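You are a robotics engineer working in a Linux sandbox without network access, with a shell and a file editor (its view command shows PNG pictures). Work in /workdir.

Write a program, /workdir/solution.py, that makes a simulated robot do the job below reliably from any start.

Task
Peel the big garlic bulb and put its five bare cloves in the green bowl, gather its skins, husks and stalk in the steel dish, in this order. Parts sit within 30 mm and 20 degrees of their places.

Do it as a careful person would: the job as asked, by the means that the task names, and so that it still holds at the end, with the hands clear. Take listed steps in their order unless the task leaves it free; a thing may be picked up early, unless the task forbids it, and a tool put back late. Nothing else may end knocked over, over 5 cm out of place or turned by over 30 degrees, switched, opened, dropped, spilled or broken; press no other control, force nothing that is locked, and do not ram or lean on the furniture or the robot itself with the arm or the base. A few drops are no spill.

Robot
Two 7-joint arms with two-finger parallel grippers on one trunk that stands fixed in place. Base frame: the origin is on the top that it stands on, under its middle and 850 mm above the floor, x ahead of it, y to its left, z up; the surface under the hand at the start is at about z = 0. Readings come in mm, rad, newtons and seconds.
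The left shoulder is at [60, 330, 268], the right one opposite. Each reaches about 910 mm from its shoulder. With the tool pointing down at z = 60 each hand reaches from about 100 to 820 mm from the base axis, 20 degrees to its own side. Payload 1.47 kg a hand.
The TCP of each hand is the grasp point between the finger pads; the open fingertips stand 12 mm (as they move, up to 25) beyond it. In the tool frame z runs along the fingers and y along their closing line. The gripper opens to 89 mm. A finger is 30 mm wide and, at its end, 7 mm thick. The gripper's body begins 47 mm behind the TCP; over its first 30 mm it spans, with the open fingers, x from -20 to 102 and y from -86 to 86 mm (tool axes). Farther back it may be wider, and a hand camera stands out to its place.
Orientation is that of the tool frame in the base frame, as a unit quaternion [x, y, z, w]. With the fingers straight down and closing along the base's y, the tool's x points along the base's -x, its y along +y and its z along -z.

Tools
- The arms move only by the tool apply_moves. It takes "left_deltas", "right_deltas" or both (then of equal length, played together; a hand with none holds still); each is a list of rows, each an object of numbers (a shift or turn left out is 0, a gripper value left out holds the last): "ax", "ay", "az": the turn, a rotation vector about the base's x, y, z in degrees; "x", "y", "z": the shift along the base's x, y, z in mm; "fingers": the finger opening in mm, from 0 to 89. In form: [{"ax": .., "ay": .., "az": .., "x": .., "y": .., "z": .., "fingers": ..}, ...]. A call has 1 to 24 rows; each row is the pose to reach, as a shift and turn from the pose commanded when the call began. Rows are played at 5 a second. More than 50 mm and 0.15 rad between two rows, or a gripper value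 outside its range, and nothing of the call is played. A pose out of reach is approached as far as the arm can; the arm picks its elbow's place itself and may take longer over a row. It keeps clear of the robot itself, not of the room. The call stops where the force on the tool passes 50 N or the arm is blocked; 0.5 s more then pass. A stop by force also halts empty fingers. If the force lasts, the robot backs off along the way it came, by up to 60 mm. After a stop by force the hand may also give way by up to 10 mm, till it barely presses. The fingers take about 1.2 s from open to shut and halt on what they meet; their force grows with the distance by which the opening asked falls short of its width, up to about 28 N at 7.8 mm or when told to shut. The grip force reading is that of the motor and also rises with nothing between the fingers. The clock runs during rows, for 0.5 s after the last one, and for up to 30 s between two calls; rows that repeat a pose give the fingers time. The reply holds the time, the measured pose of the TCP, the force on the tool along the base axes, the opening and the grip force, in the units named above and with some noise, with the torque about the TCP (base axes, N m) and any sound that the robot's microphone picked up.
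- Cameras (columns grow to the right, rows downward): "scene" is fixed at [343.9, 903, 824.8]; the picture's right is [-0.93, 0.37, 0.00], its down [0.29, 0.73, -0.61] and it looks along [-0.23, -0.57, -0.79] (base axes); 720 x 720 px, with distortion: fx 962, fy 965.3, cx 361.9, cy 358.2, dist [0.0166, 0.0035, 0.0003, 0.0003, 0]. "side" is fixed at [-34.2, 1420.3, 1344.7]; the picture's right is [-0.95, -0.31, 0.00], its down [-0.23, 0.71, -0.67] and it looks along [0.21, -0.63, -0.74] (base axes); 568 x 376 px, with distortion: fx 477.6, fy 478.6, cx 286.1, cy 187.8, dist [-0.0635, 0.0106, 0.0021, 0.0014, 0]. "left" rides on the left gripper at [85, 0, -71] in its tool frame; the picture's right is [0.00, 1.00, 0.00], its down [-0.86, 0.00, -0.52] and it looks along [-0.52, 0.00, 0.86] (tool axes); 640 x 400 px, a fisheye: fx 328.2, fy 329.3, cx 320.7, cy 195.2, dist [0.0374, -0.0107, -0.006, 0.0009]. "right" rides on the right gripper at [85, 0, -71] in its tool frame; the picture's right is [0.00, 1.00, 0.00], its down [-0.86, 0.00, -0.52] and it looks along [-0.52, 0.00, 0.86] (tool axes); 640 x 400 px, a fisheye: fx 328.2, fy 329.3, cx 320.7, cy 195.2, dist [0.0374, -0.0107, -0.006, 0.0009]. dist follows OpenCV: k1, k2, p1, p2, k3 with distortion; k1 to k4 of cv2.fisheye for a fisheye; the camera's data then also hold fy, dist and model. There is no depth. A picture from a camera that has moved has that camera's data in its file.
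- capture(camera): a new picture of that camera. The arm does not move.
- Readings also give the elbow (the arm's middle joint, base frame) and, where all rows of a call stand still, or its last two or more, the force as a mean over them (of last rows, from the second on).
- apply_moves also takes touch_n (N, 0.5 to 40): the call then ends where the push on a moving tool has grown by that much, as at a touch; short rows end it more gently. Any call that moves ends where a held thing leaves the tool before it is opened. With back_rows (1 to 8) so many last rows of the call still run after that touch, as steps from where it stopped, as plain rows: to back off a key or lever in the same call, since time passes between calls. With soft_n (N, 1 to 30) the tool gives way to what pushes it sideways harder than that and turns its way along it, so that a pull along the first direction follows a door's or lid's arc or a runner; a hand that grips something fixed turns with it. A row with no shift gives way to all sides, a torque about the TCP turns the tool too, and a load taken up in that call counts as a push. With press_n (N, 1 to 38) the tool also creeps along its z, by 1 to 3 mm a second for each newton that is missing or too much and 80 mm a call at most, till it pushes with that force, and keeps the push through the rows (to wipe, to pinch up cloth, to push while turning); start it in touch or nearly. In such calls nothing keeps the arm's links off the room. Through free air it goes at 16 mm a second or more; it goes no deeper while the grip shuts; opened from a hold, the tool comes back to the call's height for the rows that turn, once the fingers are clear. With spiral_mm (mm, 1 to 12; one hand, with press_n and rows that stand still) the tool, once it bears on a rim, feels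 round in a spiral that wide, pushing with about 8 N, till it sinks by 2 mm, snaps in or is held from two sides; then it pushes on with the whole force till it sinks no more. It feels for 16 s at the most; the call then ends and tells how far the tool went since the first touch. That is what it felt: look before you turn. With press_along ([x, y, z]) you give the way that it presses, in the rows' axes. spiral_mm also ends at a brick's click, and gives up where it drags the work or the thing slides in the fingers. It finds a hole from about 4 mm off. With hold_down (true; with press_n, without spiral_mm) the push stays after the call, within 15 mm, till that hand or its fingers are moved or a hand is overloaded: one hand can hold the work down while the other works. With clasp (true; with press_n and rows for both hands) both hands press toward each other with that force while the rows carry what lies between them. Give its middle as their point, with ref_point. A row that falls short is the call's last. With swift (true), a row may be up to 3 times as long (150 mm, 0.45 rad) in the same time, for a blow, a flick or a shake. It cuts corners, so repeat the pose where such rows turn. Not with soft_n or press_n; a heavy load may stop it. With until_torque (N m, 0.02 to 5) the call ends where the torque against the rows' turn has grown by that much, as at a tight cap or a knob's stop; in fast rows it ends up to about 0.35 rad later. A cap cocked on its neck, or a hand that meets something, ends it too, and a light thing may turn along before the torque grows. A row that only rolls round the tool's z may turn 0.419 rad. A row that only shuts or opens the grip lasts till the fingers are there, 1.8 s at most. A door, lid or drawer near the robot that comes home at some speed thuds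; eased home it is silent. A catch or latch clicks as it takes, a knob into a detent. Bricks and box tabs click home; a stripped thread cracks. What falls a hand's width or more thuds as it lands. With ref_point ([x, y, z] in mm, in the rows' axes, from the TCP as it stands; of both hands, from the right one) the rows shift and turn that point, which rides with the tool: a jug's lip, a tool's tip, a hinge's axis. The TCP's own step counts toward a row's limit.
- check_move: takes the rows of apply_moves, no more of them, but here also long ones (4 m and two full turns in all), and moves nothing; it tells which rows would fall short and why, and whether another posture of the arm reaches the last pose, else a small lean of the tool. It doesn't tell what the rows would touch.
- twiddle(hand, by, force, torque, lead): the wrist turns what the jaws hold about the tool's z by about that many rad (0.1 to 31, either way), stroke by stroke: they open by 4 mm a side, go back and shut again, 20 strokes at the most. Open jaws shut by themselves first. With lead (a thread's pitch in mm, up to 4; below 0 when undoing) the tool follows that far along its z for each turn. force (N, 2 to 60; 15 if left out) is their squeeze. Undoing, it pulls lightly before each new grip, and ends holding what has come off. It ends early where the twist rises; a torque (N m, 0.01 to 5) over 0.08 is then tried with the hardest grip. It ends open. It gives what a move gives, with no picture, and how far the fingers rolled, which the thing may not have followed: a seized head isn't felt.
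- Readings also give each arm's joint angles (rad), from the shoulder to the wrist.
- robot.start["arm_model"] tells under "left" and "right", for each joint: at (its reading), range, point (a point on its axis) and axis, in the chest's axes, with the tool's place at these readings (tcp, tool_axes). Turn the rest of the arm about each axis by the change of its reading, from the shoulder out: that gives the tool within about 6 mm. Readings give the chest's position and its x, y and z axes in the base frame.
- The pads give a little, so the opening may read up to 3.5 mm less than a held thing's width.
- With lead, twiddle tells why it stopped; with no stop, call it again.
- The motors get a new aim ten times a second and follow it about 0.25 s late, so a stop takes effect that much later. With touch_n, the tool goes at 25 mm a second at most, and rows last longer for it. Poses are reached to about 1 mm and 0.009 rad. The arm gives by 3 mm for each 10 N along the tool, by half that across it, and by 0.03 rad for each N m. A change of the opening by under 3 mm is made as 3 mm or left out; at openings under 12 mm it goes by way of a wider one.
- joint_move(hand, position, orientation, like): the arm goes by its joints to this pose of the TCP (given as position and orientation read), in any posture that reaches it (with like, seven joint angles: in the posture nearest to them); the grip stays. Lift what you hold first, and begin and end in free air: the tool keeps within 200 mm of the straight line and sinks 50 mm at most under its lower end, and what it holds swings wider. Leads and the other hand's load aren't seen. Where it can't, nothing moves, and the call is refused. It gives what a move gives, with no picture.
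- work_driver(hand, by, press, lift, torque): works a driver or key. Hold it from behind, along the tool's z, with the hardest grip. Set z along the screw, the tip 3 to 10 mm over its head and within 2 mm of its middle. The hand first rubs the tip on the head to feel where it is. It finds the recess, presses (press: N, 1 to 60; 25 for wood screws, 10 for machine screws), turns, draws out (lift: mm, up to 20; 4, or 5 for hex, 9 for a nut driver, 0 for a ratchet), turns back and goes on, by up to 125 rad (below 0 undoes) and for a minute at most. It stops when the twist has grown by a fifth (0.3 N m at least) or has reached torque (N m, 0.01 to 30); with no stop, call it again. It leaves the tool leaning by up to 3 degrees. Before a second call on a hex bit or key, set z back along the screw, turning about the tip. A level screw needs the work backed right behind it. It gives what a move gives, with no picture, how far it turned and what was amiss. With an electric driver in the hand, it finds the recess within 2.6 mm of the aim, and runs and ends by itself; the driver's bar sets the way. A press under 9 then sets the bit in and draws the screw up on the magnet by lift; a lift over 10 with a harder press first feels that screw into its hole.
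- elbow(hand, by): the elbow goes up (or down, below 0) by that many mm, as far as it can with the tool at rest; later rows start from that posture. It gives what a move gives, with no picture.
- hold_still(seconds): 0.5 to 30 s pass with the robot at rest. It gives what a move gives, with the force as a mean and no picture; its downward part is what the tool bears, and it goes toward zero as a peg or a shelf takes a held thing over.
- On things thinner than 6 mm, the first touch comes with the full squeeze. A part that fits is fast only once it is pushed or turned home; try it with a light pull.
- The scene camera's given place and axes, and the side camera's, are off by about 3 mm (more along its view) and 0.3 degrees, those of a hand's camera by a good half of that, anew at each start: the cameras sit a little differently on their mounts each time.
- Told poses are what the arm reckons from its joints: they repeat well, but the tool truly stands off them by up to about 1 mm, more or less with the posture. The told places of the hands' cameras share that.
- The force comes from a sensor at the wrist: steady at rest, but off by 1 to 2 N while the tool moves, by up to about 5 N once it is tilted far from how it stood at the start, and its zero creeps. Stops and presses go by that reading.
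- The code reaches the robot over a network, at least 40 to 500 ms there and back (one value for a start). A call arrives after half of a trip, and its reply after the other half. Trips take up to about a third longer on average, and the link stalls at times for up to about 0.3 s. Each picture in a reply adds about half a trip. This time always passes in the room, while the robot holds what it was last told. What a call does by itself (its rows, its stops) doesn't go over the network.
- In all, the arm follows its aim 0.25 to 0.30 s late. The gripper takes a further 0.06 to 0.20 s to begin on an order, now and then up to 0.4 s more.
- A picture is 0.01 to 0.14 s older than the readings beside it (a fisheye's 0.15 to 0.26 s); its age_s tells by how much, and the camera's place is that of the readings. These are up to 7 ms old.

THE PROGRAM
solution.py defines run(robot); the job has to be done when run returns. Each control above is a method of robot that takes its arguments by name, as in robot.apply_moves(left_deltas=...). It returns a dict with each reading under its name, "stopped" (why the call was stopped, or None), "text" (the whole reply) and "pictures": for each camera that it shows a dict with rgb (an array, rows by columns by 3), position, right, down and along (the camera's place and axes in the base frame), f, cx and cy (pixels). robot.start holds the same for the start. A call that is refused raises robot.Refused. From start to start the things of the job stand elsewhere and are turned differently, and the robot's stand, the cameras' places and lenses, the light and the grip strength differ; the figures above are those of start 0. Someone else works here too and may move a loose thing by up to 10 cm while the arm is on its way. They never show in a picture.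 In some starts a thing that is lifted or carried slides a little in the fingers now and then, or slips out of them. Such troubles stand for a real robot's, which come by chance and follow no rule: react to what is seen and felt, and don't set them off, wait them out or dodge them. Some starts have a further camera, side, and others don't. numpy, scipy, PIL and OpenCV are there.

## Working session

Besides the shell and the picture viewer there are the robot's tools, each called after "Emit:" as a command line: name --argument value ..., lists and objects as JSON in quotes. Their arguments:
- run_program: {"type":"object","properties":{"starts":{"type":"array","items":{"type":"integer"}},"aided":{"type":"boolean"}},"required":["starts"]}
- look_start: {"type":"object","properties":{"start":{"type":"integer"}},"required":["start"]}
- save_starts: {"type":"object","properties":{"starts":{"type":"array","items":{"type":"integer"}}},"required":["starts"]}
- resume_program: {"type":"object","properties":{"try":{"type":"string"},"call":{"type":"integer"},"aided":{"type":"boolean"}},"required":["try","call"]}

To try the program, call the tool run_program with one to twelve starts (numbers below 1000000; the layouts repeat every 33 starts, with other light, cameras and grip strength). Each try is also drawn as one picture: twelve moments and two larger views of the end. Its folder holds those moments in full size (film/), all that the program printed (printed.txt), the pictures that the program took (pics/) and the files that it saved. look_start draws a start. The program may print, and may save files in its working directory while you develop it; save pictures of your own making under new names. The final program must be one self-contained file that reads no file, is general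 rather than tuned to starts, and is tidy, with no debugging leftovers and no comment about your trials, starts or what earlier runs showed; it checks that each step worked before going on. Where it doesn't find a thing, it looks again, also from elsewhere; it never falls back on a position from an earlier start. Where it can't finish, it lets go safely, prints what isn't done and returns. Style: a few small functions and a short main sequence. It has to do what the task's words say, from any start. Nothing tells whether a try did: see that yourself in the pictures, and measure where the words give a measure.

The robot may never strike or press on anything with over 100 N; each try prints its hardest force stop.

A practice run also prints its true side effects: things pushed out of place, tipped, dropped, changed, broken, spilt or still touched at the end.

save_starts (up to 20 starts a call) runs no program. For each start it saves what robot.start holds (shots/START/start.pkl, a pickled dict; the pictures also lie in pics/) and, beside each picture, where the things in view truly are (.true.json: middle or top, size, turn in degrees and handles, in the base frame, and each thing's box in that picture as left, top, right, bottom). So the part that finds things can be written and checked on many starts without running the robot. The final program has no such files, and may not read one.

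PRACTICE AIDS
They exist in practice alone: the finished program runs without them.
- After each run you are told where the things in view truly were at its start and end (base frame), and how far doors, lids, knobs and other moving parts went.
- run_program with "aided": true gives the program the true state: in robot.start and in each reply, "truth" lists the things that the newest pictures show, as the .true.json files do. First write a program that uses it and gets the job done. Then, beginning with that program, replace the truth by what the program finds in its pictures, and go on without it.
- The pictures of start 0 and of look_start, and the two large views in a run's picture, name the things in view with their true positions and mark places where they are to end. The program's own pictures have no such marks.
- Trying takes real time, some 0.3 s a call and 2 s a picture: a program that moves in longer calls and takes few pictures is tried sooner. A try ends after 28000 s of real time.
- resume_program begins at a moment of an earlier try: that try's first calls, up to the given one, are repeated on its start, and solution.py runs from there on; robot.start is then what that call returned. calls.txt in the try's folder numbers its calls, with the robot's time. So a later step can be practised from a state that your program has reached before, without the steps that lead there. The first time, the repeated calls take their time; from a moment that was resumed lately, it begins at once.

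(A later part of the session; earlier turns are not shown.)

```bash
cd /workdir; ls; ls src dev; cat mk.sh lg.sh; cat src/a_base.py
```

```text
dev
lg.sh
mk.sh
out
pics
runs
shots
solution.py
src
start0
dev:
cfg.py
e1.py
e10.py
e11.py
e12.py
e13.py
e14.py
e15.py
e16.py
e17.py
e18.py
e19.py
e2.py
e20.py
e21.py
e22.py
e23.py
e24.py
e25.py
e26.py
e27.py
e28.py
e29.py
e3.py
e4.py
e5.py
e6.py
e7.py
e8.py
e9.py
kin.py
lib.py
ls_starts.py
mont.py
p1.py
t1.py
t2.py
t3.py
t4.py
t5.py
tab.py
xl.py
xx.py

src:
a_base.py
dev.py
j1.py
#!/bin/bash
cat src/a_base.py src/dev.py "$@" > solution.py
#!/bin/bash
for D in $(ls -d runs/* | tail -${1:-1}); do echo == $D; cat $D/log.txt; done
"""Peel a garlic bulb: bare cloves into the green bowl, then skins, husks and stalk into the steel dish.

One hand holds the bulb by its stalk and turns it, the other pulls the pieces off.
Lengths are in mm, angles in degrees, and a pose is a 4 x 4 matrix.
"""
import cv2
import numpy as np
from scipy import ndimage, optimize
from scipy.spatial.transform import Rotation

X, Y, Z = np.eye(3)


class GiveUp(Exception):
    """The job cannot go on."""


# ---------------------------------------------------------------- geometry

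def unit(v):
    return np.asarray(v, float) / np.linalg.norm(v)


def heading(angle):
    return np.array([np.cos(np.radians(angle)), np.sin(np.radians(angle)), 0.0])


def azimuth(v):
    return np.degrees(np.arctan2(v[1], v[0]))


def wrap(angle, period=360):
    return (angle + period / 2) % period - period / 2


def pose(position=(0, 0, 0), rotation=np.eye(3)):
    out = np.eye(4)
    out[:3, :3], out[:3, 3] = rotation, position
    return out


def turn(vector, about=(0, 0, 0)):
    """The turn by a rotation vector about a point."""
    rotation = Rotation.from_rotvec(vector, degrees=True).as_matrix()
    return pose(about - rotation @ about, rotation)


def turn_vector(rotation):
    return Rotation.from_matrix(rotation[:3, :3]).as_rotvec(degrees=True)


def carry(frame, points):
    return np.asarray(points, float) @ frame[:3, :3].T + frame[:3, 3]


def downward(position, camera_side):
    """The tool pointing down, with its camera toward that azimuth."""
    x = heading(camera_side)
    return pose(position, np.column_stack([x, np.cross(x, Z), -Z]))


def tip_reach(opening):
    """How far the fingertips stand beyond the TCP."""
    return np.sqrt(55 ** 2 - (opening / 2 - 9) ** 2) - 30


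# ---------------------------------------------------------------- robot

class View:
    """A picture with its camera."""

    def __init__(self, picture, offset=(0, 0, 0)):
        self.rgb = np.asarray(picture["rgb"])
        self.axes = np.array([picture["right"], picture["down"], picture["along"]], float)
        self.origin = np.asarray(picture["position"], float) + np.asarray(offset) @ self.axes
        self.focal = np.array([picture["f"], picture.get("fy", picture["f"])])
        self.centre = np.array([picture["cx"], picture["cy"]])
        self.dist = np.asarray(picture.get("dist", np.zeros(5)), float)
        self.fisheye = picture.get("model") == "fisheye"

    def project(self, points):
        local = (points - self.origin) @ self.axes.T
        flat, depth = local[..., :2], local[..., 2:]
        radius = np.linalg.norm(flat, axis=-1, keepdims=True) + 1e-9
        angle = np.minimum(np.arctan2(radius, depth), 1.3)
        if self.fisheye:
            reach = angle * np.polyval(np.r_[self.dist[::-1], 1], angle ** 2)
        else:
            reach = np.tan(angle) * np.polyval(np.r_[self.dist[1::-1], 1], np.minimum(np.tan(angle) ** 2, 1))
        return flat / radius * reach * self.focal + self.centre

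    def sample(self, image, points):
        """The image's values where the points show, NaN outside it."""
        pixels = self.project(points).astype(np.float32)
        return cv2.remap(image, pixels, None, cv2.INTER_LINEAR, borderValue=(np.nan,) * 4)


class Arm:
    """One arm with its gripper and hand camera."""

    def __init__(self, robot, name, readings):
        self.robot, self.name, self.readings = robot, name, readings
        model = readings["arm_model"][name]
        self.base = np.add(model["point"][0], readings["chest position"]) * (1, 1, 0)
        self.sense = np.sign(model["axis"][0][2])
        self.side = np.sign(self.base[1])
        self.aim = self.measured()
        self.camera_offset = np.zeros(3)

    def read(self, key):
        return np.asarray(self.readings[f"{self.name}_{key}"], float)

    def measured(self):
        return pose(self.read("position"), Rotation.from_quat(self.read("orientation")).as_matrix())

    def gap(self):
        return float(self.read("finger_gap"))

    def distance(self, point):
        return np.linalg.norm((point - self.base)[:2])

    def bearing(self, point):
        return azimuth(point - self.base)

    def _done(self, reply, goal):
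        self.readings.update(reply)
        self.aim = self.measured() if reply["stopped"] else goal
        dev_reply(self, reply)  #DEV
        return not reply["stopped"]

    def _play(self, shift, vector, count, rest, fingers=None, **options):
        rows = [dict(zip(("x", "y", "z", "ax", "ay", "az"), map(float, np.r_[shift, vector] * min(k / count, 1))))
                for k in range(1, count + rest + 1)]
        if fingers is not None:
            rows = [dict(row, fingers=float(fingers)) for row in rows]
        goal = pose(shift) @ turn(vector, self.aim[:3, 3]) @ self.aim
        return self._done(self.robot.apply_moves(**{f"{self.name}_deltas": rows}, **options), goal)

    def line(self, goal, step=35, rest=0, **options):
        """Go straight to a pose, so many mm a row. False if the move was stopped."""
        while True:
            shift, vector = goal[:3, 3] - self.aim[:3, 3], turn_vector(goal @ np.linalg.inv(self.aim))
            needed = int(max(np.linalg.norm(shift) / step, np.linalg.norm(vector) / 8)) + 1
            count = min(needed, 24 - rest)
            if not self._play(shift * count / needed, vector * count / needed, count, rest, **options):
                return False
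            if count == needed:
                return True

    def shift(self, vector, **options):
        return self.line(pose(vector) @ self.aim, **options)

    def grip(self, opening):
        self._play(np.zeros(3), np.zeros(3), 1, 0, fingers=opening)
        return self.gap()

    def roll(self, angle):
        """Turn about the tool's z, the way round that the last joint allows, stopping short of its limit."""
        now = -self.sense * np.degrees(self.read("joint angles")[6])
        angle = now - np.clip(wrap(now - angle), -168, 168)
        self._play(np.zeros(3), self.aim[:3, 2] * angle, int(abs(angle) / 18) + 1, 1)

    def travel(self, goal):
        """Go by the joints, through free air, into a plain elbow-up posture."""
        bearing = self.bearing(goal[:3, 3] - 150 * goal[:3, 2])
        lean = np.cross(-Z, goal[:3, 2])
        upright = turn(-np.degrees(np.arcsin(np.linalg.norm(lean))) * unit(lean + 1e-9)) @ goal
        twist = np.radians(wrap(azimuth(upright[:3, 0]) - bearing))
        like = [self.sense * np.radians(bearing), -0.1, 0, 2.2, 0, 1.1, -self.sense * np.clip(twist, -3, 3)]
        try:
            reply = self.robot.joint_move(hand=self.name, position=goal[:3, 3].tolist(), like=np.array(like).tolist(),
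                                          orientation=Rotation.from_matrix(goal[:3, :3]).as_quat().tolist())
        except self.robot.Refused as error:  #DEV
            log("joint_move refused", self.name, error)  #DEV
        #FINAL except self.robot.Refused:
            return self.line(goal)
        return self._done(reply, goal)

    def look(self):
        reply = self.robot.capture(camera=self.name)
        dev_look(self, reply)  #DEV
        return View(reply["pictures"][self.name], self.camera_offset)
```

```bash
cd /workdir; cat src/dev.py; cat src/j1.py
```

```text
# dev helpers
import os, pickle
DEV = dict(n=0, truth=[], f=None, snd='', tag='')
def log(*a):
    if DEV['f'] is None: DEV['f'] = open('log.txt', 'w')
    print(*[np.round(x, 1).tolist() if isinstance(x, np.ndarray) else round(float(x), 2) if isinstance(x, (float, np.floating)) else x for x in a], file=DEV['f'], flush=True)
def dev_reply(arm, r):
    z = [(k, v) for k, v in r.items() if ('sound' in k or 'heard' in k) and v]
    if z: DEV['snd'] += '<%s>' % z[0][1]; DEV['key'] = z[0][0]
    if r['stopped'] and 'changed by as much' not in r['stopped']: log('  STOP', arm.name, r['clock'], r['stopped'][:90])
    e = np.linalg.norm(arm.measured()[:3, 3] - arm.aim[:3, 3])
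    if e > 12: log('  SHORT', arm.name, r['clock'], e, arm.aim[:3, 3], arm.read('joint angles'))
def heard():
    s, DEV['snd'] = DEV['snd'], ''
    return s
def dev_look(arm, r):
    DEV['n'] += 1; DEV['truth'] = r.get('truth', [])
    os.makedirs('v', exist_ok=True)
    pickle.dump(dict(pic=r['pictures'][arm.name], truth=DEV['truth'], arm=arm.name, tag=DEV['tag'], extra=DEV.get('extra'), off=arm.camera_offset.copy(),
                     read={k: v for k, v in arm.readings.items() if k.startswith(('left_', 'right_', 'clock'))}), open('v/%03d.pkl' % DEV['n'], 'wb'))
def truth(name, T=None):
    return [t for t in (DEV['truth'] if T is None else T) if t['name'].endswith(name)]


def tab_pose(angle, radius, height, slope, opening):
    """Fingertips at that point of the bulb, pointing inward and down by slope, camera below."""
    z = -(np.cos(np.radians(slope)) * X + np.sin(np.radians(slope)) * Z)
    return turn(angle * Z) @ pose([radius, 0, height] - z * tip_reach(opening), np.column_stack([np.cross(Y, z), Y, z]))

def clove_pose(angle):
    closing = np.array([np.sin(np.radians(10)), 0, np.cos(np.radians(10))])
    inward = np.cross(closing, Y)
    z, side = unit(inward - Y), unit(-inward - Y)
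    return turn(angle * Z) @ pose([10.7, 0, 23.5] + 15 * side - z * tip_reach(19), np.column_stack([np.cross(closing, z), closing, z]))

def run(robot):
    readings = dict(robot.start); L, R = Arm(robot, 'left', readings), Arm(robot, 'right', readings)
    T = {t['name']: t for t in robot.start['truth']}
    DEV['tag'] = 'survey'
    for a in sorted((L, R), key=lambda a: a.side * a.aim[1, 3]):
        a.travel(downward([370, 270 * a.side, 330], 0) @ turn(12 * Y))
    for a in (L, R):
        a.look(); T.update({t['name']: t for t in DEV['truth']})
    G = np.array(T['big garlic stalk']['centre'], float) * (1, 1, 0); B = np.array(T['bowl']['centre'], float); D = np.array(T['steel dish']['centre'], float)
    H, P = min(((L, R), (R, L)), key=lambda r: max(r[0].distance(G), r[1].distance(B) + 150))
    s = H.side; log('holder', H.name, G, B, D)
    park = lambda a: a.travel(downward([260, 510 * a.side, 300], 0))
    park(P); DEV['tag'] = 'board'
    for d in (60, -30):
        H.travel(downward(G + Z * 175, H.bearing(G) + d)); H.look()
    H.line(pose(G + Z * 103, H.aim[:3, :3]), step=15, rest=1, fingers=30); H.grip(0)
    hold = np.linalg.inv(H.measured()) @ pose(G) @ turn(T['big garlic stalk']['yaw'] * Z)
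    H.shift(Z * 90, step=20)
    y = max(range(-100, 101, 20), key=lambda y: min(np.hypot(*(B[:2] - (350, y))) - 76, np.hypot(*(D[:2] - (350, y))) - 120, 90) - 0.1 * abs(y))
    lean = turn(-30 * s * X); n = lean[:3, 2]; u = -s * lean[:3, 1]; W = np.array([350, y, 112.])
    work = lambda: pose(W + n * (hold[2, 3] - 26), (lean @ downward([0, 0, 0], 0))[:3, :3])
    bulb = lambda: H.measured() @ hold
    def present(angle):
        d = H.aim[:3, :3].T @ (bulb()[:3, :3] @ heading(angle)); H.roll(wrap(azimuth(H.aim[:3, :3].T @ u) - azimuth(d)))
    def force(): return (P.read('contact_force') - H.read('contact_force')) / 2
    def rel(names=('skin', 'husk', 'clove')):
        out = ''
        for k in names:
            o = []
            for t in truth(k):
                d = carry(np.linalg.inv(bulb()), t['centre'])
                o.append('%d' % (azimuth(d) % 360) if np.hypot(*d[:2]) < 26 and 15 < d[2] < 45 else 'H' if t['centre'][2] > 40 else 'T')
            out += ' %s:%s' % (k[0], ','.join(sorted(o)))
        return out
    H.travel(work()); log('work', W, H.read('joint angles'))
    spots = [np.array([x, y_, 0.]) for x in (400, 330) for y_ in -s * np.arange(-250, 360, 70)[::-1]]
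    spots = [p for p in spots if np.hypot(*(p - B)[:2]) > 140 and np.hypot(*(p - D)[:2]) > 170 and np.hypot(*(p - G)[:2]) > 110]
    spots = (spots * 3); first = True
    for kind, angle in [('skin', 0), ('skin', 180)] + [('husk', 18 + 72 * k) for k in (2, 1, 0, 4, 3)]:
        geo, opening = ((25.5, 49, 25, 19), 29) if kind == 'skin' else ((11, 58, 15, 9), 15)
        DEV['tag'] = kind
        present(angle); goal = bulb() @ tab_pose(angle, *geo); out = bulb()[:3, :3] @ heading(angle)
        P.travel(goal @ pose(-45 * Z)); P.grip(opening)
        if first:
            log('q', P.read('joint angles'))
            for a in (90, 180, 270, 0):
                present(a); DEV['extra'] = hold; H.look(); P.look()
            goal = bulb() @ tab_pose(angle, *geo); out = bulb()[:3, :3] @ heading(angle); first = False
        else: H.look(); P.look()
        t = '%s%d j7 %.1f' % (kind, angle, H.read('joint angles')[6]); P.line(goal, step=8, rest=2); zero = force(); heard()
        t += ' e%s' % np.round(goal[:3, :3].T @ (P.measured()[:3, 3] - goal[:3, 3]), 1)
        for k in range(6):
            gap = P.grip(0); t += ' | g%.1f%s' % (gap, heard())
            if gap < 4: break
            P.shift(out * 2.4 - n * 0.3, rest=2); F = force() - zero; t += ' F%s%s' % (np.round([F @ out, F @ n], 1), heard())
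            if F @ out > -1: break
            P.line(goal); t += heard(); P.grip(opening); t += ' o' + heard()
        else:
            log(t, 'FAILED'); P.line(goal @ pose(-45 * Z)); continue
        P.shift(out * 45, step=15); t += heard(); P.look(); log(t, rel())
        spot = spots.pop(0); held = np.linalg.inv(goal) @ bulb() @ turn(angle * Z)
        away = s * (spot[1] - y) > -260; keep = H.aim
        if away: H.travel(pose([-50, 420 * s - y, 110]) @ H.aim)
        lay = downward(spot, P.bearing(spot)) @ turn(-geo[2] * Y)
        lay = pose(spot - carry(lay @ held, [0, 0, 35]) * (1, 1, 0) + spot * (0, 0, 0)) @ lay
        P.travel(pose(Z * 130) @ lay); P.line(pose(Z * 62) @ lay); P.line(pose(Z * 25) @ lay, step=4, touch_n=1.5); z = P.aim[2, 3]
        P.grip(opening + 8); P.shift(Z * 110); DEV['tag'] = 'laid'; P.look()
        log('    laid', spot, 'z', z, heard(), [(t['centre'], t['tilt']) for t in truth(kind) if np.linalg.norm(t['centre'] - spot) < 50])
        if away: P.travel(downward([340, -s * 220, 200], 0)); H.travel(keep)
    park(P); DEV['tag'] = 'regrip'
    up = pose(G) @ turn(wrap(H.bearing(G) - azimuth(np.linalg.inv(hold)[:3, 0])) * Z) @ np.linalg.inv(hold)
    H.travel(pose(Z * 80) @ up); H.line(pose(Z * 6) @ up); H.line(pose(-Z * 5) @ up, step=2, touch_n=2); log('touch', H.measured()[2, 3] - up[2, 3])
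    Tb = bulb(); H.grip(17); H.line(pose(-Z * 21) @ up, step=8, rest=1); H.grip(0); hold = np.linalg.inv(H.measured()) @ Tb; hold[1, 3] = 0
    H.shift(Z * 110, step=20); H.travel(work()); DEV['extra'] = hold
    for angle in [18 + 72 * k for k in range(5)]:
        DEV['tag'] = 'clove'
        present(angle + 45); goal = bulb() @ clove_pose(angle); out = bulb()[:3, :3] @ heading(angle)
        if goal[0, 0] < 0: goal = goal @ turn(180 * Z)
        P.travel(goal @ pose(-45 * Z)); P.grip(30); H.look(); P.look()
        t = 'clove%d' % angle; P.line(goal, step=8, rest=2); zero = force(); t += ' g%.1f%s' % (P.grip(0), heard())
        for k in range(7):
            P.shift(out * 0.3 + n * 2.5); F = force() - zero; z = heard(); t += ' %.1f%s' % (F @ n, z)
            if z: break
        P.shift(out * 40 + n * 2, step=10); t += ' g%.1f%s' % (P.gap(), heard()); H.look(); t += rel(('clove',))
        P.shift(Z * 30); DEV['tag'] = 'bowl'
        P.travel(downward(B * (1, 1, 0) + Z * 190, P.bearing(B))); P.look(); B = np.array(truth('bowl')[0]['centre'], float)
        P.line(downward(B * (1, 1, 0) + Z * 62, P.bearing(B)), step=25); log(t, 'g', P.gap(), P.read('joint angles')); P.grip(32); P.shift(Z * 130)
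    DEV['tag'] = 'end'; P.look(); H.travel(pose([-50, 420 * s - y, 110]) @ H.aim)
    for y_ in (-200, 0, 200): P.travel(downward([380, y_ - 60 * s, 200], 0) @ turn(12 * Y)); P.look()
    log('end', readings['clock'], DEV.get('key'))
```

```bash
cd /workdir; cat dev/e29.py; cat dev/xl.py dev/xx.py
```

```text
def run(robot):
    x=X(robot); b,C=x.b,x.C; C.o=C.o+UP*20; C.tip=58; b.cmd['left']=C.holder(234); b.cmd['right']=b.pose('right')
    for j,(th,(rc,vc,tn,e,a),d) in enumerate(ARGS):
        C.index(th-a)
        c=np.array([np.sin(np.radians(-e)),0,np.cos(np.radians(e))]); z=-np.array([c[2],0,-c[0]]); Q=Rot.from_rotvec(-c*np.radians(a)).as_matrix()
        z=Q@z; side=Q@[0,-1,0]; G=C.F@Rz(a); tip=np.array([rc,vc,tn])+15*side
        R=G@frame(z,c)
        if R[:,1]@b.cmd['right'][1][:,1]<0: R=R@Rz(180)
        x.pose=(C.o+G@(tip-z*tipz(20)),R)
        b.move('right',x.pose[0]-R[:,2]*35,R,g=30,step=30)
        x.Z={h:np.array(b.last[h+'_contact_force']) for h in('left','right')}
        b.move('right',*x.pose,step=6,hold=2); x.t+=' in%s'%np.round(x.F(),1)
        r=b.grip('right',0); x.t+=' gap%.1f %s%s'%(r['right_finger_gap'],snd(r),np.round(x.F(),1)); n=len(snd(r))
        for k in range(1,8):
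            r=path(b,'right',[(x.pose[0]+G@np.array(d)*k,R)]); F=x.F()
            x.t+=' [%.1f %.1f %.1f] g%.1f %s'%(*F,r['right_finger_gap'],snd(r) or '')
            n+=bool(snd(r))
            if n and np.linalg.norm(F)<1.5 or r['right_finger_gap']<1: break
        p,R=b.cmd['right']; b.move('right',p+G[:,0]*30,R)
        allstate(x,th-a)
        p=np.array([340+35*j,-90,100]); b.move('right',p,step=30); b.r.hold_still(seconds=10); b.move('right',p-UP*10); x.t+=' gap%.1f'%b.last['right_finger_gap']; b.grip('right',35); x.out('clove%d %s'%(th,(rc,vc,tn,e,a)))
def L(C,tag):
    b=C.b; r=b.last; B=C.F.T; t=str(tag)
    e=B@(np.array(r[C.P+'_position'])-C.p0[C.P]); h=B@(np.array(r[C.H+'_position'])-C.p0[C.H])
    F=(B@(r[C.P+'_contact_force']-C.Z[C.P][0])-B@(r[C.H+'_contact_force']-C.Z[C.H][0]))/2
    M=B@(r[C.P+'_moment']-C.Z[C.P][1])
    f=lambda v,n=1:' '.join('%5.*f'%(n,x) for x in v)
    b.log('%-6s d %s | F %s | M %s'%(t,f(e-h),f(F),f(M,2))); return F
def Z(C):
    r=C.b.note(C.b.r.hold_still(seconds=1)); C.Z={h:(np.array(r[h+'_contact_force']),np.array(r[h+'_moment'])) for h in(C.H,C.P)}
    C.p0={h:np.array(r[h+'_position']) for h in(C.H,C.P)}; C.R0=C.b.pose(C.P)[1]
def near(s,cams=('left',)):
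    out={}
    for c in cams:
        s.b.cap(c)
        for x in s.b.rawtruth:
            if 'garlic' in x['name'] and 'board' not in x['name']:
                d=s.F.T@(np.array(x['centre'])-s.o)
                if np.linalg.norm(d)<100: out[tuple(x['centre'])]='%s %.0f,%.0f,%.0f t%d y%d'%(x['name'].split()[-1][:2],*d,x['tilt'],x['yaw'])
    s.b.log('    '+' | '.join(sorted(out.values())))
def strip(C,pose,UPF,DOWN,MAXU):
    b=C.b; d=np.zeros(3)
    def go():
        r=path(b,'right',[(pose[0]+C.F@d,pose[1])]); return L(C,'%4.1f %4.1f'%(d[0],d[2])),str(snd(r))
    for k in range(8):
        d[2]+=1.1 if k==0 else 0.7; F,s=go()
        if F[2]<-UPF: break
    for k in range(8):
        if F[2]>DOWN-1: break
        d[2]-=np.clip((DOWN-F[2])*0.8,1,4); F,s=go()
    for k in range(14):
        d[0]+=2; d[2]-=np.clip((DOWN-F[2])*0.8,-2,2); F,s=go()
        if np.linalg.norm(F)<1.5 or F[0]<-MAXU: break
    if np.linalg.norm(F)<1.5: d[0]+=15; go()
class X:
    def __init__(s,robot):
        b=s.b=Dev(robot); C=s.C=Cfg(b); C.H='left'; C.P='right'
        s.Z={'left':np.array([-0.1,0.1,0.1]),'right':np.array([.8,1.2,-2.0])}
        s.pose=b.cmd['right']=C.puller(11,58,15,lat=LAT); s.d=np.zeros(3); s.t=''
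    def F(s):
        r=s.b.last; return s.C.F.T@((r['right_contact_force']-s.Z['right'])-(r['left_contact_force']-s.Z['left']))/2
    def go(s,*ds,show=True,**kw):
        r=path(s.b,'right',[(s.pose[0]+s.C.F@np.array(d,float),s.pose[1]) for d in ds],**kw); s.d=np.array(ds[-1],float); F=s.F(); z=snd(r)
        if show or z: s.t+=' (%s)%s%s'%(','.join('%.3g'%round(x,1) for x in s.d),'[%.1f %.1f %.1f]'%tuple(F),z[0].upper() if z else '')
        return F,(z[0] if z else '')
    def out(s,tag): s.b.log(tag,s.t); s.t=''
    def relax(s):
        for k in range(6):
            F=s.F()
            if np.abs(F).max()<0.45: break
            s.go(s.d+np.clip(F*0.6,-3,3),show=False)
        s.pose=(s.pose[0]+s.C.F@s.d,s.pose[1]); s.t+=' relax %s'%np.round(s.d,1); s.d=np.zeros(3)
    def state(s):
        s.b.cap('right'); o=[]
        for x in s.b.rawtruth:
            if 'garlic' in x['name'] and 'board' not in x['name']:
                d=s.C.F.T@(np.array(x['centre'])-s.C.o)
                if abs(d[1])<9 and d[0]>-5 and d[2]>0: o.append('%s %.0f,%.0f,%.0f t%d'%(x['name'].split()[-1][:2],*d,x['tilt']))
        s.t+=' {'+' | '.join(o)+'}'
    def reseat(s):
        s.go((3,0,2),(0,0,2),show=False)
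        for k in range(10):
            F,z=s.go(s.d+[0,0,-2],show=False)
            if F[2]>11.5 or ('snap' in z and F[2]>5): break
        s.t+=' F%.1f'%F[2]; s.go((0,0,-1.5),show=False); s.relax(); s.state(); s.out('   reseat')
def allstate(x,th):
    C=x.C; out={}
    for c in('right','left'):
        x.b.cap(c)
        for t in x.b.rawtruth:
            if 'garlic' in t['name'] and 'board' not in t['name']:
                d=C.F.T@(np.array(t['centre'])-C.o); out[tuple(t['centre']) if d[2]>5 else 0]='%s r%.0f a%.0f z%.0f t%d'%(t['name'].split()[-1][:2],np.hypot(*d[:2]),(np.degrees(np.arctan2(d[1],d[0]))+th)%360,d[2],t['tilt'])
    x.t+='\n      {'+' | '.join(sorted(out.values()))+'}'
```

```bash
cd /workdir; cat dev/cfg.py; grep -n "def frame" -A6 dev/lib.py dev/kin.py; grep -n "def Rz" -A3 dev/*.py | head; for d in 064 065 066; do echo $d; cat runs/$d/log.txt | cut -c1-260; done; ls runs/066; cat shots/9/pics/000_scene.true.json | head -60
```

```text
def Rz(d): return Rot.from_euler('z',d,degrees=True).as_matrix()
class Cfg:
    """left holds, right pulls"""
    def __init__(s,b,W=(360,0,45),tilt=30,c=270,tip=79):
        s.b=b; t=np.radians(tilt); s.n=np.array([0,np.sin(t),np.cos(t)]); s.u=np.array([0,-np.cos(t),np.sin(t)]); s.v=np.cross(s.n,s.u)
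        s.o=np.array(W,float)-s.n*26; s.c=c; s.tip=tip; s.Rg=pose_dir(c,0)
        s.F=np.column_stack([s.u,s.v,s.n])
    def holder(s,th): return s.o+s.n*(s.tip+24.6), s.F@Rz(-th)@s.Rg
    def puller(s,r,z,e=30,g=15,lat=0):
        e=np.radians(e); zt=-(s.u*np.cos(e)+s.n*np.sin(e)); x=s.u*np.sin(e)-s.n*np.cos(e)
        return s.o+s.u*r+s.n*z+s.v*lat-zt*tipz(g), np.column_stack([x,np.cross(zt,x),zt])
    def index(s,th):
        b=s.b; p,R=s.holder(th); p0,R0=b.cmd['left']; q=b.last['left_joint angles']
        d=(Rot.from_matrix(R0.T@R).as_rotvec())[2]
        sg=b.K['left'].fk(q)[3][6]@R[:,2]
        if abs(q[6]+sg*d)>3.0: d-=np.sign(d)*2*np.pi
        n=max(1,int(np.ceil(abs(d)/0.3)))
        rows=[dict(zip(('x','y','z','ax','ay','az'),map(float,np.r_[(p-p0)*i/n,np.degrees(R0[:,2]*d*i/n)]))) for i in range(1,n+1)]
        b.note(b.r.apply_moves(left_deltas=rows)); b.cmd['left']=(p,Rot.from_rotvec(R0[:,2]*d).as_matrix()@R0)
        b.move('left',p,R,hold=1); b.brief('index %d'%th,'left',1)
    def zero(s):
        r=s.b.note(s.b.r.hold_still(seconds=0.6)); s.F0={k:(r[k+'_contact_force'],r[k+'_moment']) for k in('left','right')}
    def pull(s,path,stop=True):
        b=s.b;B=s.F.T
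        for p,R in path:
            r=b.move('right',p,R,step=5,hold=2); t=''
            for k in('right','left'): t+=' %s F%s M%s'%(k[0],np.round(B@(r[k+'_contact_force']-np.array(s.F0[k][0])),1).tolist(),np.round(B@(r[k+'_moment']-np.array(s.F0[k][1])),2).tolist())
            snd=[v for k,v in r.items() if 'sound' in k or 'heard' in k]
            b.log(t,r['right_finger_gap'],snd or '',r['stopped'] or '')
            if stop and(snd or r['stopped']): break
    def st(s):
        out=[]
        for x in s.b.rawtruth:
            if 'garlic' in x['name'] and 'board' not in x['name']:
                d=s.F.T@(np.array(x['centre'])-s.o); out.append('%s r%.0f a%.0f z%.0f t%d'%(x['name'].split()[-1][:2],np.hypot(*d[:2]),np.degrees(np.arctan2(d[1],d[0])),d[2],x['tilt']))
        s.b.log('    '+' | '.join(out))
def path(b,h,poses,**kw):
    p0,R0=b.cmd[h]; rows=[]
    for q in poses:
        p,R=q[:2]; row=dict(zip(('x','y','z','ax','ay','az'),map(float,np.r_[p-p0,np.degrees(Rot.from_matrix(R@R0.T).as_rotvec())])))
        if len(q)>2: row['fingers']=float(q[2])
        rows.append(row)
    r=b.note(b.r.apply_moves(**{h+'_deltas':rows},**kw)); b.cmd[h]=b.pose(h) if r['stopped'] else tuple(poses[-1][:2])
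    return r
def snd(r): return [v for k,v in r.items() if 'sound' in k or 'heard' in k]
def lg(C,tag=''):
    b=C.b; r=b.last; B=C.F.T
    t=str(tag)
    for k in('right','left'):
        t+=' %s e%s F%s M%s'%(k[0],np.round(B@(r[k+'_position']-b.cmd[k][0]),1).tolist(),np.round(B@(r[k+'_contact_force']-np.array(C.F0[k][0])),1).tolist(),np.round(B@(r[k+'_moment']-np.array(C.F0[k][1])),2).tolist())
    b.log(t.replace(', ',' '),r['right_finger_gap'],snd(r) or '',r['stopped'] or '')
    return snd(r)
def swing(C,pose,deg,piv,shift=(0,0,0),axis=None):
    """rotate pose about -v (bottom outward) through bulb point piv=(r,z), then shift in (u,v,n)"""
    p,R=pose; c=C.o+C.u*piv[0]+C.n*piv[1]
    Q=Rot.from_rotvec((-C.v if axis is None else C.F@unit(axis))*np.radians(deg)).as_matrix()
    return c+Q@(p-c)+C.F@np.array(shift,float),Q@R
dev/lib.py:6:def frame(z,y):
dev/lib.py-7-    z=unit(z); y=np.asarray(y,float); y=unit(y-z*(y@z)); return np.column_stack([np.cross(y,z),y,z])
dev/lib.py-8-def hdir(deg): return np.array([np.cos(np.radians(deg)),np.sin(np.radians(deg)),0.])
dev/lib.py-9-UP=np.array([0,0,1.])
dev/lib.py-10-def pose_dir(az,tilt,roll=0):
dev/lib.py-11-    """tool z points towards azimuth az, tilt deg from straight down; roll 0 = camera on the upper/outer side"""
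dev/lib.py-12-    z=hdir(az)*np.sin(np.radians(tilt))-UP*np.cos(np.radians(tilt))
dev/cfg.py:1:def Rz(d): return Rot.from_euler('z',d,degrees=True).as_matrix()
dev/cfg.py-2-class Cfg:
dev/cfg.py-3-    """left holds, right pulls"""
dev/cfg.py-4-    def __init__(s,b,W=(360,0,45),tilt=30,c=270,tip=79):
064
065
066
{"time_s": 0.0, "things": [{"name": "bowl", "centre": [217.0, -211.0, 34.0], "size": [152.0, 150.0, 68.0], "yaw": -115.0, "tilt": 0, "foot_top_z": [0.0, 68.0], "box": [432, 469, 564, 564]}, {"name": "steel dish", "centre": [254.0, 211.0, 30.0], "size": [200.0, 170.0, 60.0], "yaw": 60.0, "tilt": 0, "foot_top_z": [0.0, 60.0], "box": [223, 288, 354, 414]}, {"name": "purple garlic husk", "centre": [239.0, -25.0, 38.0], "size": [22.0, 29.0, 52.0], "yaw": -78.0, "tilt": 0, "foot_top_z": [12.0, 64.0], "box": [384, 424, 394, 442]}, {"name": "purple garlic husk", "centre": [245.0, -8.0, 38.0], "size": [30.0, 20.0, 52.0], "yaw": -78.0, "tilt": 0, "foot_top_z": [12.0, 64.0], "box": [384, 416, 392, 435]}, {"name": "purple garlic husk", "centre": [233.0, 6.0, 38.0], "size": [22.0, 29.0, 52.0], "yaw": -78.0, "tilt": 0, "foot_top_z": [12.0, 64.0], "box": [370, 416, 377, 436]}, {"name": "purple garlic husk", "centre": [212.0, -2.0, 38.0], "size": [25.0, 25.0, 52.0], "yaw": -78.0, "tilt": 0, "foot_top_z": [12.0, 64.0], "box": [368, 425, 377, 458]}, {"name": "purple garlic husk", "centre": [217.0, -27.0, 38.0], "size": [25.0, 25.0, 52.0], "yaw": -78.0, "tilt": 0, "foot_top_z": [12.0, 64.0], "box": [376, 433, 386, 444]}, {"name": "big garlic skin", "centre": [232.0, -27.0, 32.0], "size": [31.0, 58.0, 44.0], "yaw": -78.0, "tilt": 0, "foot_top_z": [10.0, 54.0], "box": [368, 429, 403, 462]}, {"name": "big garlic skin", "centre": [226.0, 4.0, 32.0], "size": [31.0, 58.0, 44.0], "yaw": -78.0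, "tilt": 0, "foot_top_z": [10.0, 54.0], "box": [359, 416, 388, 459]}, {"name": "big garlic stalk", "centre": [229.0, -11.0, 52.0], "size": [18.0, 18.0, 88.0], "yaw": -78.0, "tilt": 0, "foot_top_z": [8.0, 96.0], "box": [377, 406, 385, 438]}, {"name": "little garlic board", "centre": [229.0, -11.0, 4.0], "size": [110.0, 110.0, 8.0], "yaw": -78.0, "tilt": 0, "foot_top_z": [0.0, 8.0], "box": [330, 412, 430, 496]}]}cat: runs/064/log.txt: No such file or directory
cat: runs/065/log.txt: No such file or directory
cat: runs/066/log.txt: No such file or directory
ls: cannot access 'runs/066': No such file or directory
```

```bash
cd /workdir; ls runs | tail -5; ls -d runs/* | tail -2 | xargs ls; ./lg.sh 3 | cut -c1-250
```

```text
062_start9
063_start9
064_start9
065_start9
066_start9
runs/065_start9:
calls.txt
film
film.png
log.txt
pics
printed.txt
solution.py

runs/066_start9:
calls.txt
film
film.png
log.txt
pics
printed.txt
solution.py
== runs/064_start9
touch l t 170.0 p [364.9, 60.6, 96.0] e [0.0, 0.0, 0.0] F [-0.1, 0.1, 0.7] M [0.02, 0.01, -0.02] gap 10.1 gf 27.8  stopped in row 4 (left hand): the force on the tool changed by as much as was asked; the commanded pose now lies on the row's line, as 
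    st 366,61,44 y35 t0
regrip l t 175.2 p [364.9, 60.7, 74.2] e [-0.1, 0.7, -0.4] F [-0.1, -0.4, 0.6] M [0.04, -0.03, -0.01] gap 10.1 gf 27.9   
    st 360,13,88 y32 t30
== runs/065_start9
index 234 l t 181.3 p [359.8, 28.5, 114.2] e [-0.2, 0.2, 0.2] F [-0.1, 0.1, -0.4] M [0.01, -0.02, 0.0] gap 10.1 gf 28.0 [1.208, -0.099, -0.503, 2.602, 0.927, 0.429, -1.059]  
   ~ 192.8 pop, pop, pop
clove234 (14, 23.5, -11, 0)  st[ 0.2  1.  52.4] in[-0.2 -0.2 -0.1] gap18.5 [][ 0.1 -0.2  2.8] [-0.6 0.5 0.7] g18.5  [-0.5 1.2 -3.4] g18.5  [-0.7 2.0 -5.3] g18.5  [-0.7 2.5 -8.1] g18.5  [-0.1 2.7 -10.2] g18.5  [-0.0 -0.3 -1.6] g18.1 ['pop, pop, pop'] 
      {cl r16 a83 z27 t28 | cl r17 a22 z27 t28 | cl r85 a34 z8 t39 | sk r102 a239 z-92 t85 | st r1 a54 z53 t28}
index 306 l t 201.2 p [360.5, 28.7, 114.2] e [0.5, 0.4, 0.2] F [0.1, -0.1, 0.3] M [0.06, 0.0, -0.01] gap 10.1 gf 28.1 [1.237, -0.096, -0.539, 2.599, 0.934, 0.442, -2.327]  
clove306 (13, 23.5, -11, -9)  gap0.0 st[-0.6  1.  52.9] in[-0.2  0.2  0. ] gap0.0 [][-0.1  0.   0.2] [0.0 0.1 0.1] g0.0 
      {cl r17 a25 z28 t29 | cl r17 a86 z28 t29 | cl r85 a106 z8 t39 | sk r102 a311 z-92 t85 | st r1 a68 z53 t29}
index 18 l t 217.7 p [360.2, 28.8, 113.9] e [0.2, 0.5, -0.1] F [-0.1, 0.1, 0.5] M [0.04, -0.02, 0.0] gap 10.1 gf 27.9 [0.883, -0.08, -0.19, 2.588, 0.97, 0.476, 2.672]  
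   ~ 229.1 pop
clove18 (13, 23.5, -11, -9)  gap0.0 st[-0.6  0.  52.9] in[0.3 0.2 0. ] gap18.1 [][ 1.  -0.   2.8] [0.4 0.5 1.1] g18.1  [-0.3 0.8 -2.0] g17.6  [0.1 1.2 -5.7] g17.2  [-0.4 1.6 -7.3] g17.2  [-0.4 2.4 -8.9] g17.2  [0.2 0.0 0.0] g16.8 ['pop']
      {cl r16 a88 z27 t31 | cl r48 a20 z37 t31 | cl r85 a178 z8 t39 | sk r102 a23 z-92 t85 | st r1 a198 z53 t31}
index 90 l t 236.8 p [360.3, 28.9, 114.0] e [0.3, 0.6, -0.0] F [-0.1, 0.0, 0.3] M [0.04, -0.02, 0.0] gap 10.1 gf 27.6 [0.899, -0.084, -0.202, 2.592, 0.956, 0.468, 1.429]  
   ~ 248.1 pop
clove90 (13, 23.5, -11, -9)  gap16.8 st[-0.6  0.  52.9] in[0.  0.2 0.1] gap19.5 [][ 0.6 -0.5  2.9] [0.3 0.1 1.6] g19.1  [0.4 1.1 -2.8] g19.1  [0.4 1.1 -5.3] g19.1  [0.5 1.4 -7.6] g18.9  [0.7 1.7 -10.0] g18.9  [0.6 -0.4 0.3] g18.9 ['pop']
      {cl r44 a89 z38 t26 | cl r85 a250 z8 t39 | sk r102 a95 z-92 t85 | st r1 a270 z53 t31}
index 162 l t 255.7 p [359.7, 28.6, 114.1] e [-0.3, 0.3, 0.1] F [0.7, -0.2, 0.7] M [0.09, 0.08, -0.06] gap 10.1 gf 28.3 [0.918, -0.084, -0.218, 2.592, 0.942, 0.463, 0.192]  
clove162 (13, 23.5, -11, 0)  gap18.9 st[-0.6  0.  52.9] in[0.3 0.2 0.1] gap0.0 [][ 0.4  0.1 -0. ] [0.3 -0.1 -0.0] g0.0 
      {cl r85 a322 z8 t39 | sk r102 a167 z-92 t85 | st r1 a342 z53 t30}
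== runs/066_start9
index 279 l t 181.7 p [360.0, 28.3, 113.8] e [0.0, 0.0, -0.2] F [0.0, 0.1, -0.2] M [0.03, -0.01, -0.01] gap 10.1 gf 27.4 [1.223, -0.096, -0.524, 2.599, 0.922, 0.44, -1.841]  
   ~ 191.7 pop
clove234 (11, 0, 23.5, -11, -45)  in[ 0.2 -0.   0. ] gap18.9 [][ 0.5 -0.4  3. ] [-0.4 0.3 0.0] g18.9  [-0.2 1.1 -4.1] g18.5  [-0.3 1.3 -6.7] g18.5  [0.3 0.3 -0.1] g18.5 ['pop']
      {cl r15 a88 z26 t30 | cl r16 a155 z27 t30 | cl r16 a23 z27 t30 | cl r18 a310 z26 t30 | cl r18 a312 z26 t30 | cl r49 a233 z34 t29 | sk r102 a284 z-92 t85 | st r0 a279 z52 t30} gap18.5
index 53 l t 213.2 p [359.9, 28.5, 113.6] e [-0.1, 0.2, -0.4] F [0.1, 0.1, 0.0] M [0.02, 0.01, -0.01] gap 10.1 gf 28.0 [0.942, -0.082, -0.246, 2.592, 0.974, 0.466, 2.054]  
   ~ 223.3 pop
clove18 (10.5, 1.5, 23.5, -11, -35)  in[0.1 0.1 0. ] gap19.1 [][ 0.4 -0.4  2.3] [0.3 0.6 -1.6] g19.1  [-0.5 1.4 -4.6] g19.1  [-0.2 1.8 -7.4] g19.1  [-0.2 2.3 -9.5] g19.1  [-0.2 0.2 -0.2] g18.9 ['pop']
      {cl r15 a90 z27 t30 | cl r16 a157 z27 t30 | cl r18 a311 z27 t30 | cl r47 a19 z37 t30 | sk r102 a58 z-92 t85 | st r1 a233 z53 t30} gap18.9
index 351 l t 245.6 p [359.9, 28.5, 114.1] e [-0.1, 0.2, 0.1] F [-0.2, -0.3, 0.4] M [0.1, -0.03, 0.01] gap 10.1 gf 27.1 [1.574, -0.134, -0.874, 2.609, 0.845, 0.403, -3.053]  
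   ~ 255.6 pop
clove306 (11, 0, 23.5, -15, -45)  in[-0.2 -0.1 -0.3] gap18.5 [][ 0.8 -0.2  2.5] [0.3 0.9 -0.8] g18.5  [0.3 1.2 -4.3] g18.5  [-0.1 1.8 -7.1] g18.5  [0.4 1.5 -9.2] g18.1  [1.1 -0.1 -3.5] g16.0 ['pop'] [0.5 -0.2 -6.0] g15.5  [1.1 -1.0 -7.4] g15.1 
      {cl r14 a93 z27 t30 | cl r16 a160 z27 t30 | sk r102 a356 z-92 t85 | st r1 a171 z53 t30} gap0.0
index 110 l t 279.1 p [359.8, 29.0, 113.6] e [-0.2, 0.7, -0.4] F [0.0, -0.3, 0.3] M [0.08, 0.0, -0.01] gap 10.1 gf 27.5 [1.143, -0.093, -0.443, 2.599, 0.929, 0.445, 1.094]  
clove90 (12, 3, 23.5, -11, -20)  in[0.2 0.1 0.1] gap0.0 [][ 3.4 -0.5 -2.3] [3.6 -0.5 -4.9] g0.0 
      {cl r14 a179 z27 t20 | cl r8 a88 z25 t20 | cl r9 a82 z25 t20 | sk r102 a115 z-92 t85 | st r2 a263 z53 t20 | st r2 a290 z53 t20} gap0.0
index 207 l t 305.3 p [360.4, 28.8, 113.6] e [0.4, 0.5, -0.4] F [-0.2, -0.2, 0.1] M [0.06, -0.02, 0.02] gap 10.1 gf 28.4 [1.175, -0.093, -0.473, 2.599, 0.935, 0.438, -0.602]  
   ~ 310.6 pop
clove162 (13, 0, 23.5, -11, -45)  in[ 0.2  0.3 -0. ] gap0.0 ['pop'][-0.1  0.1 -0. ] [-0.1 0.0 -0.2] g0.0 
      {cl r8 a77 z25 t36 | sk r102 a212 z-92 t85 | st r2 a277 z53 t36} gap0.0
```

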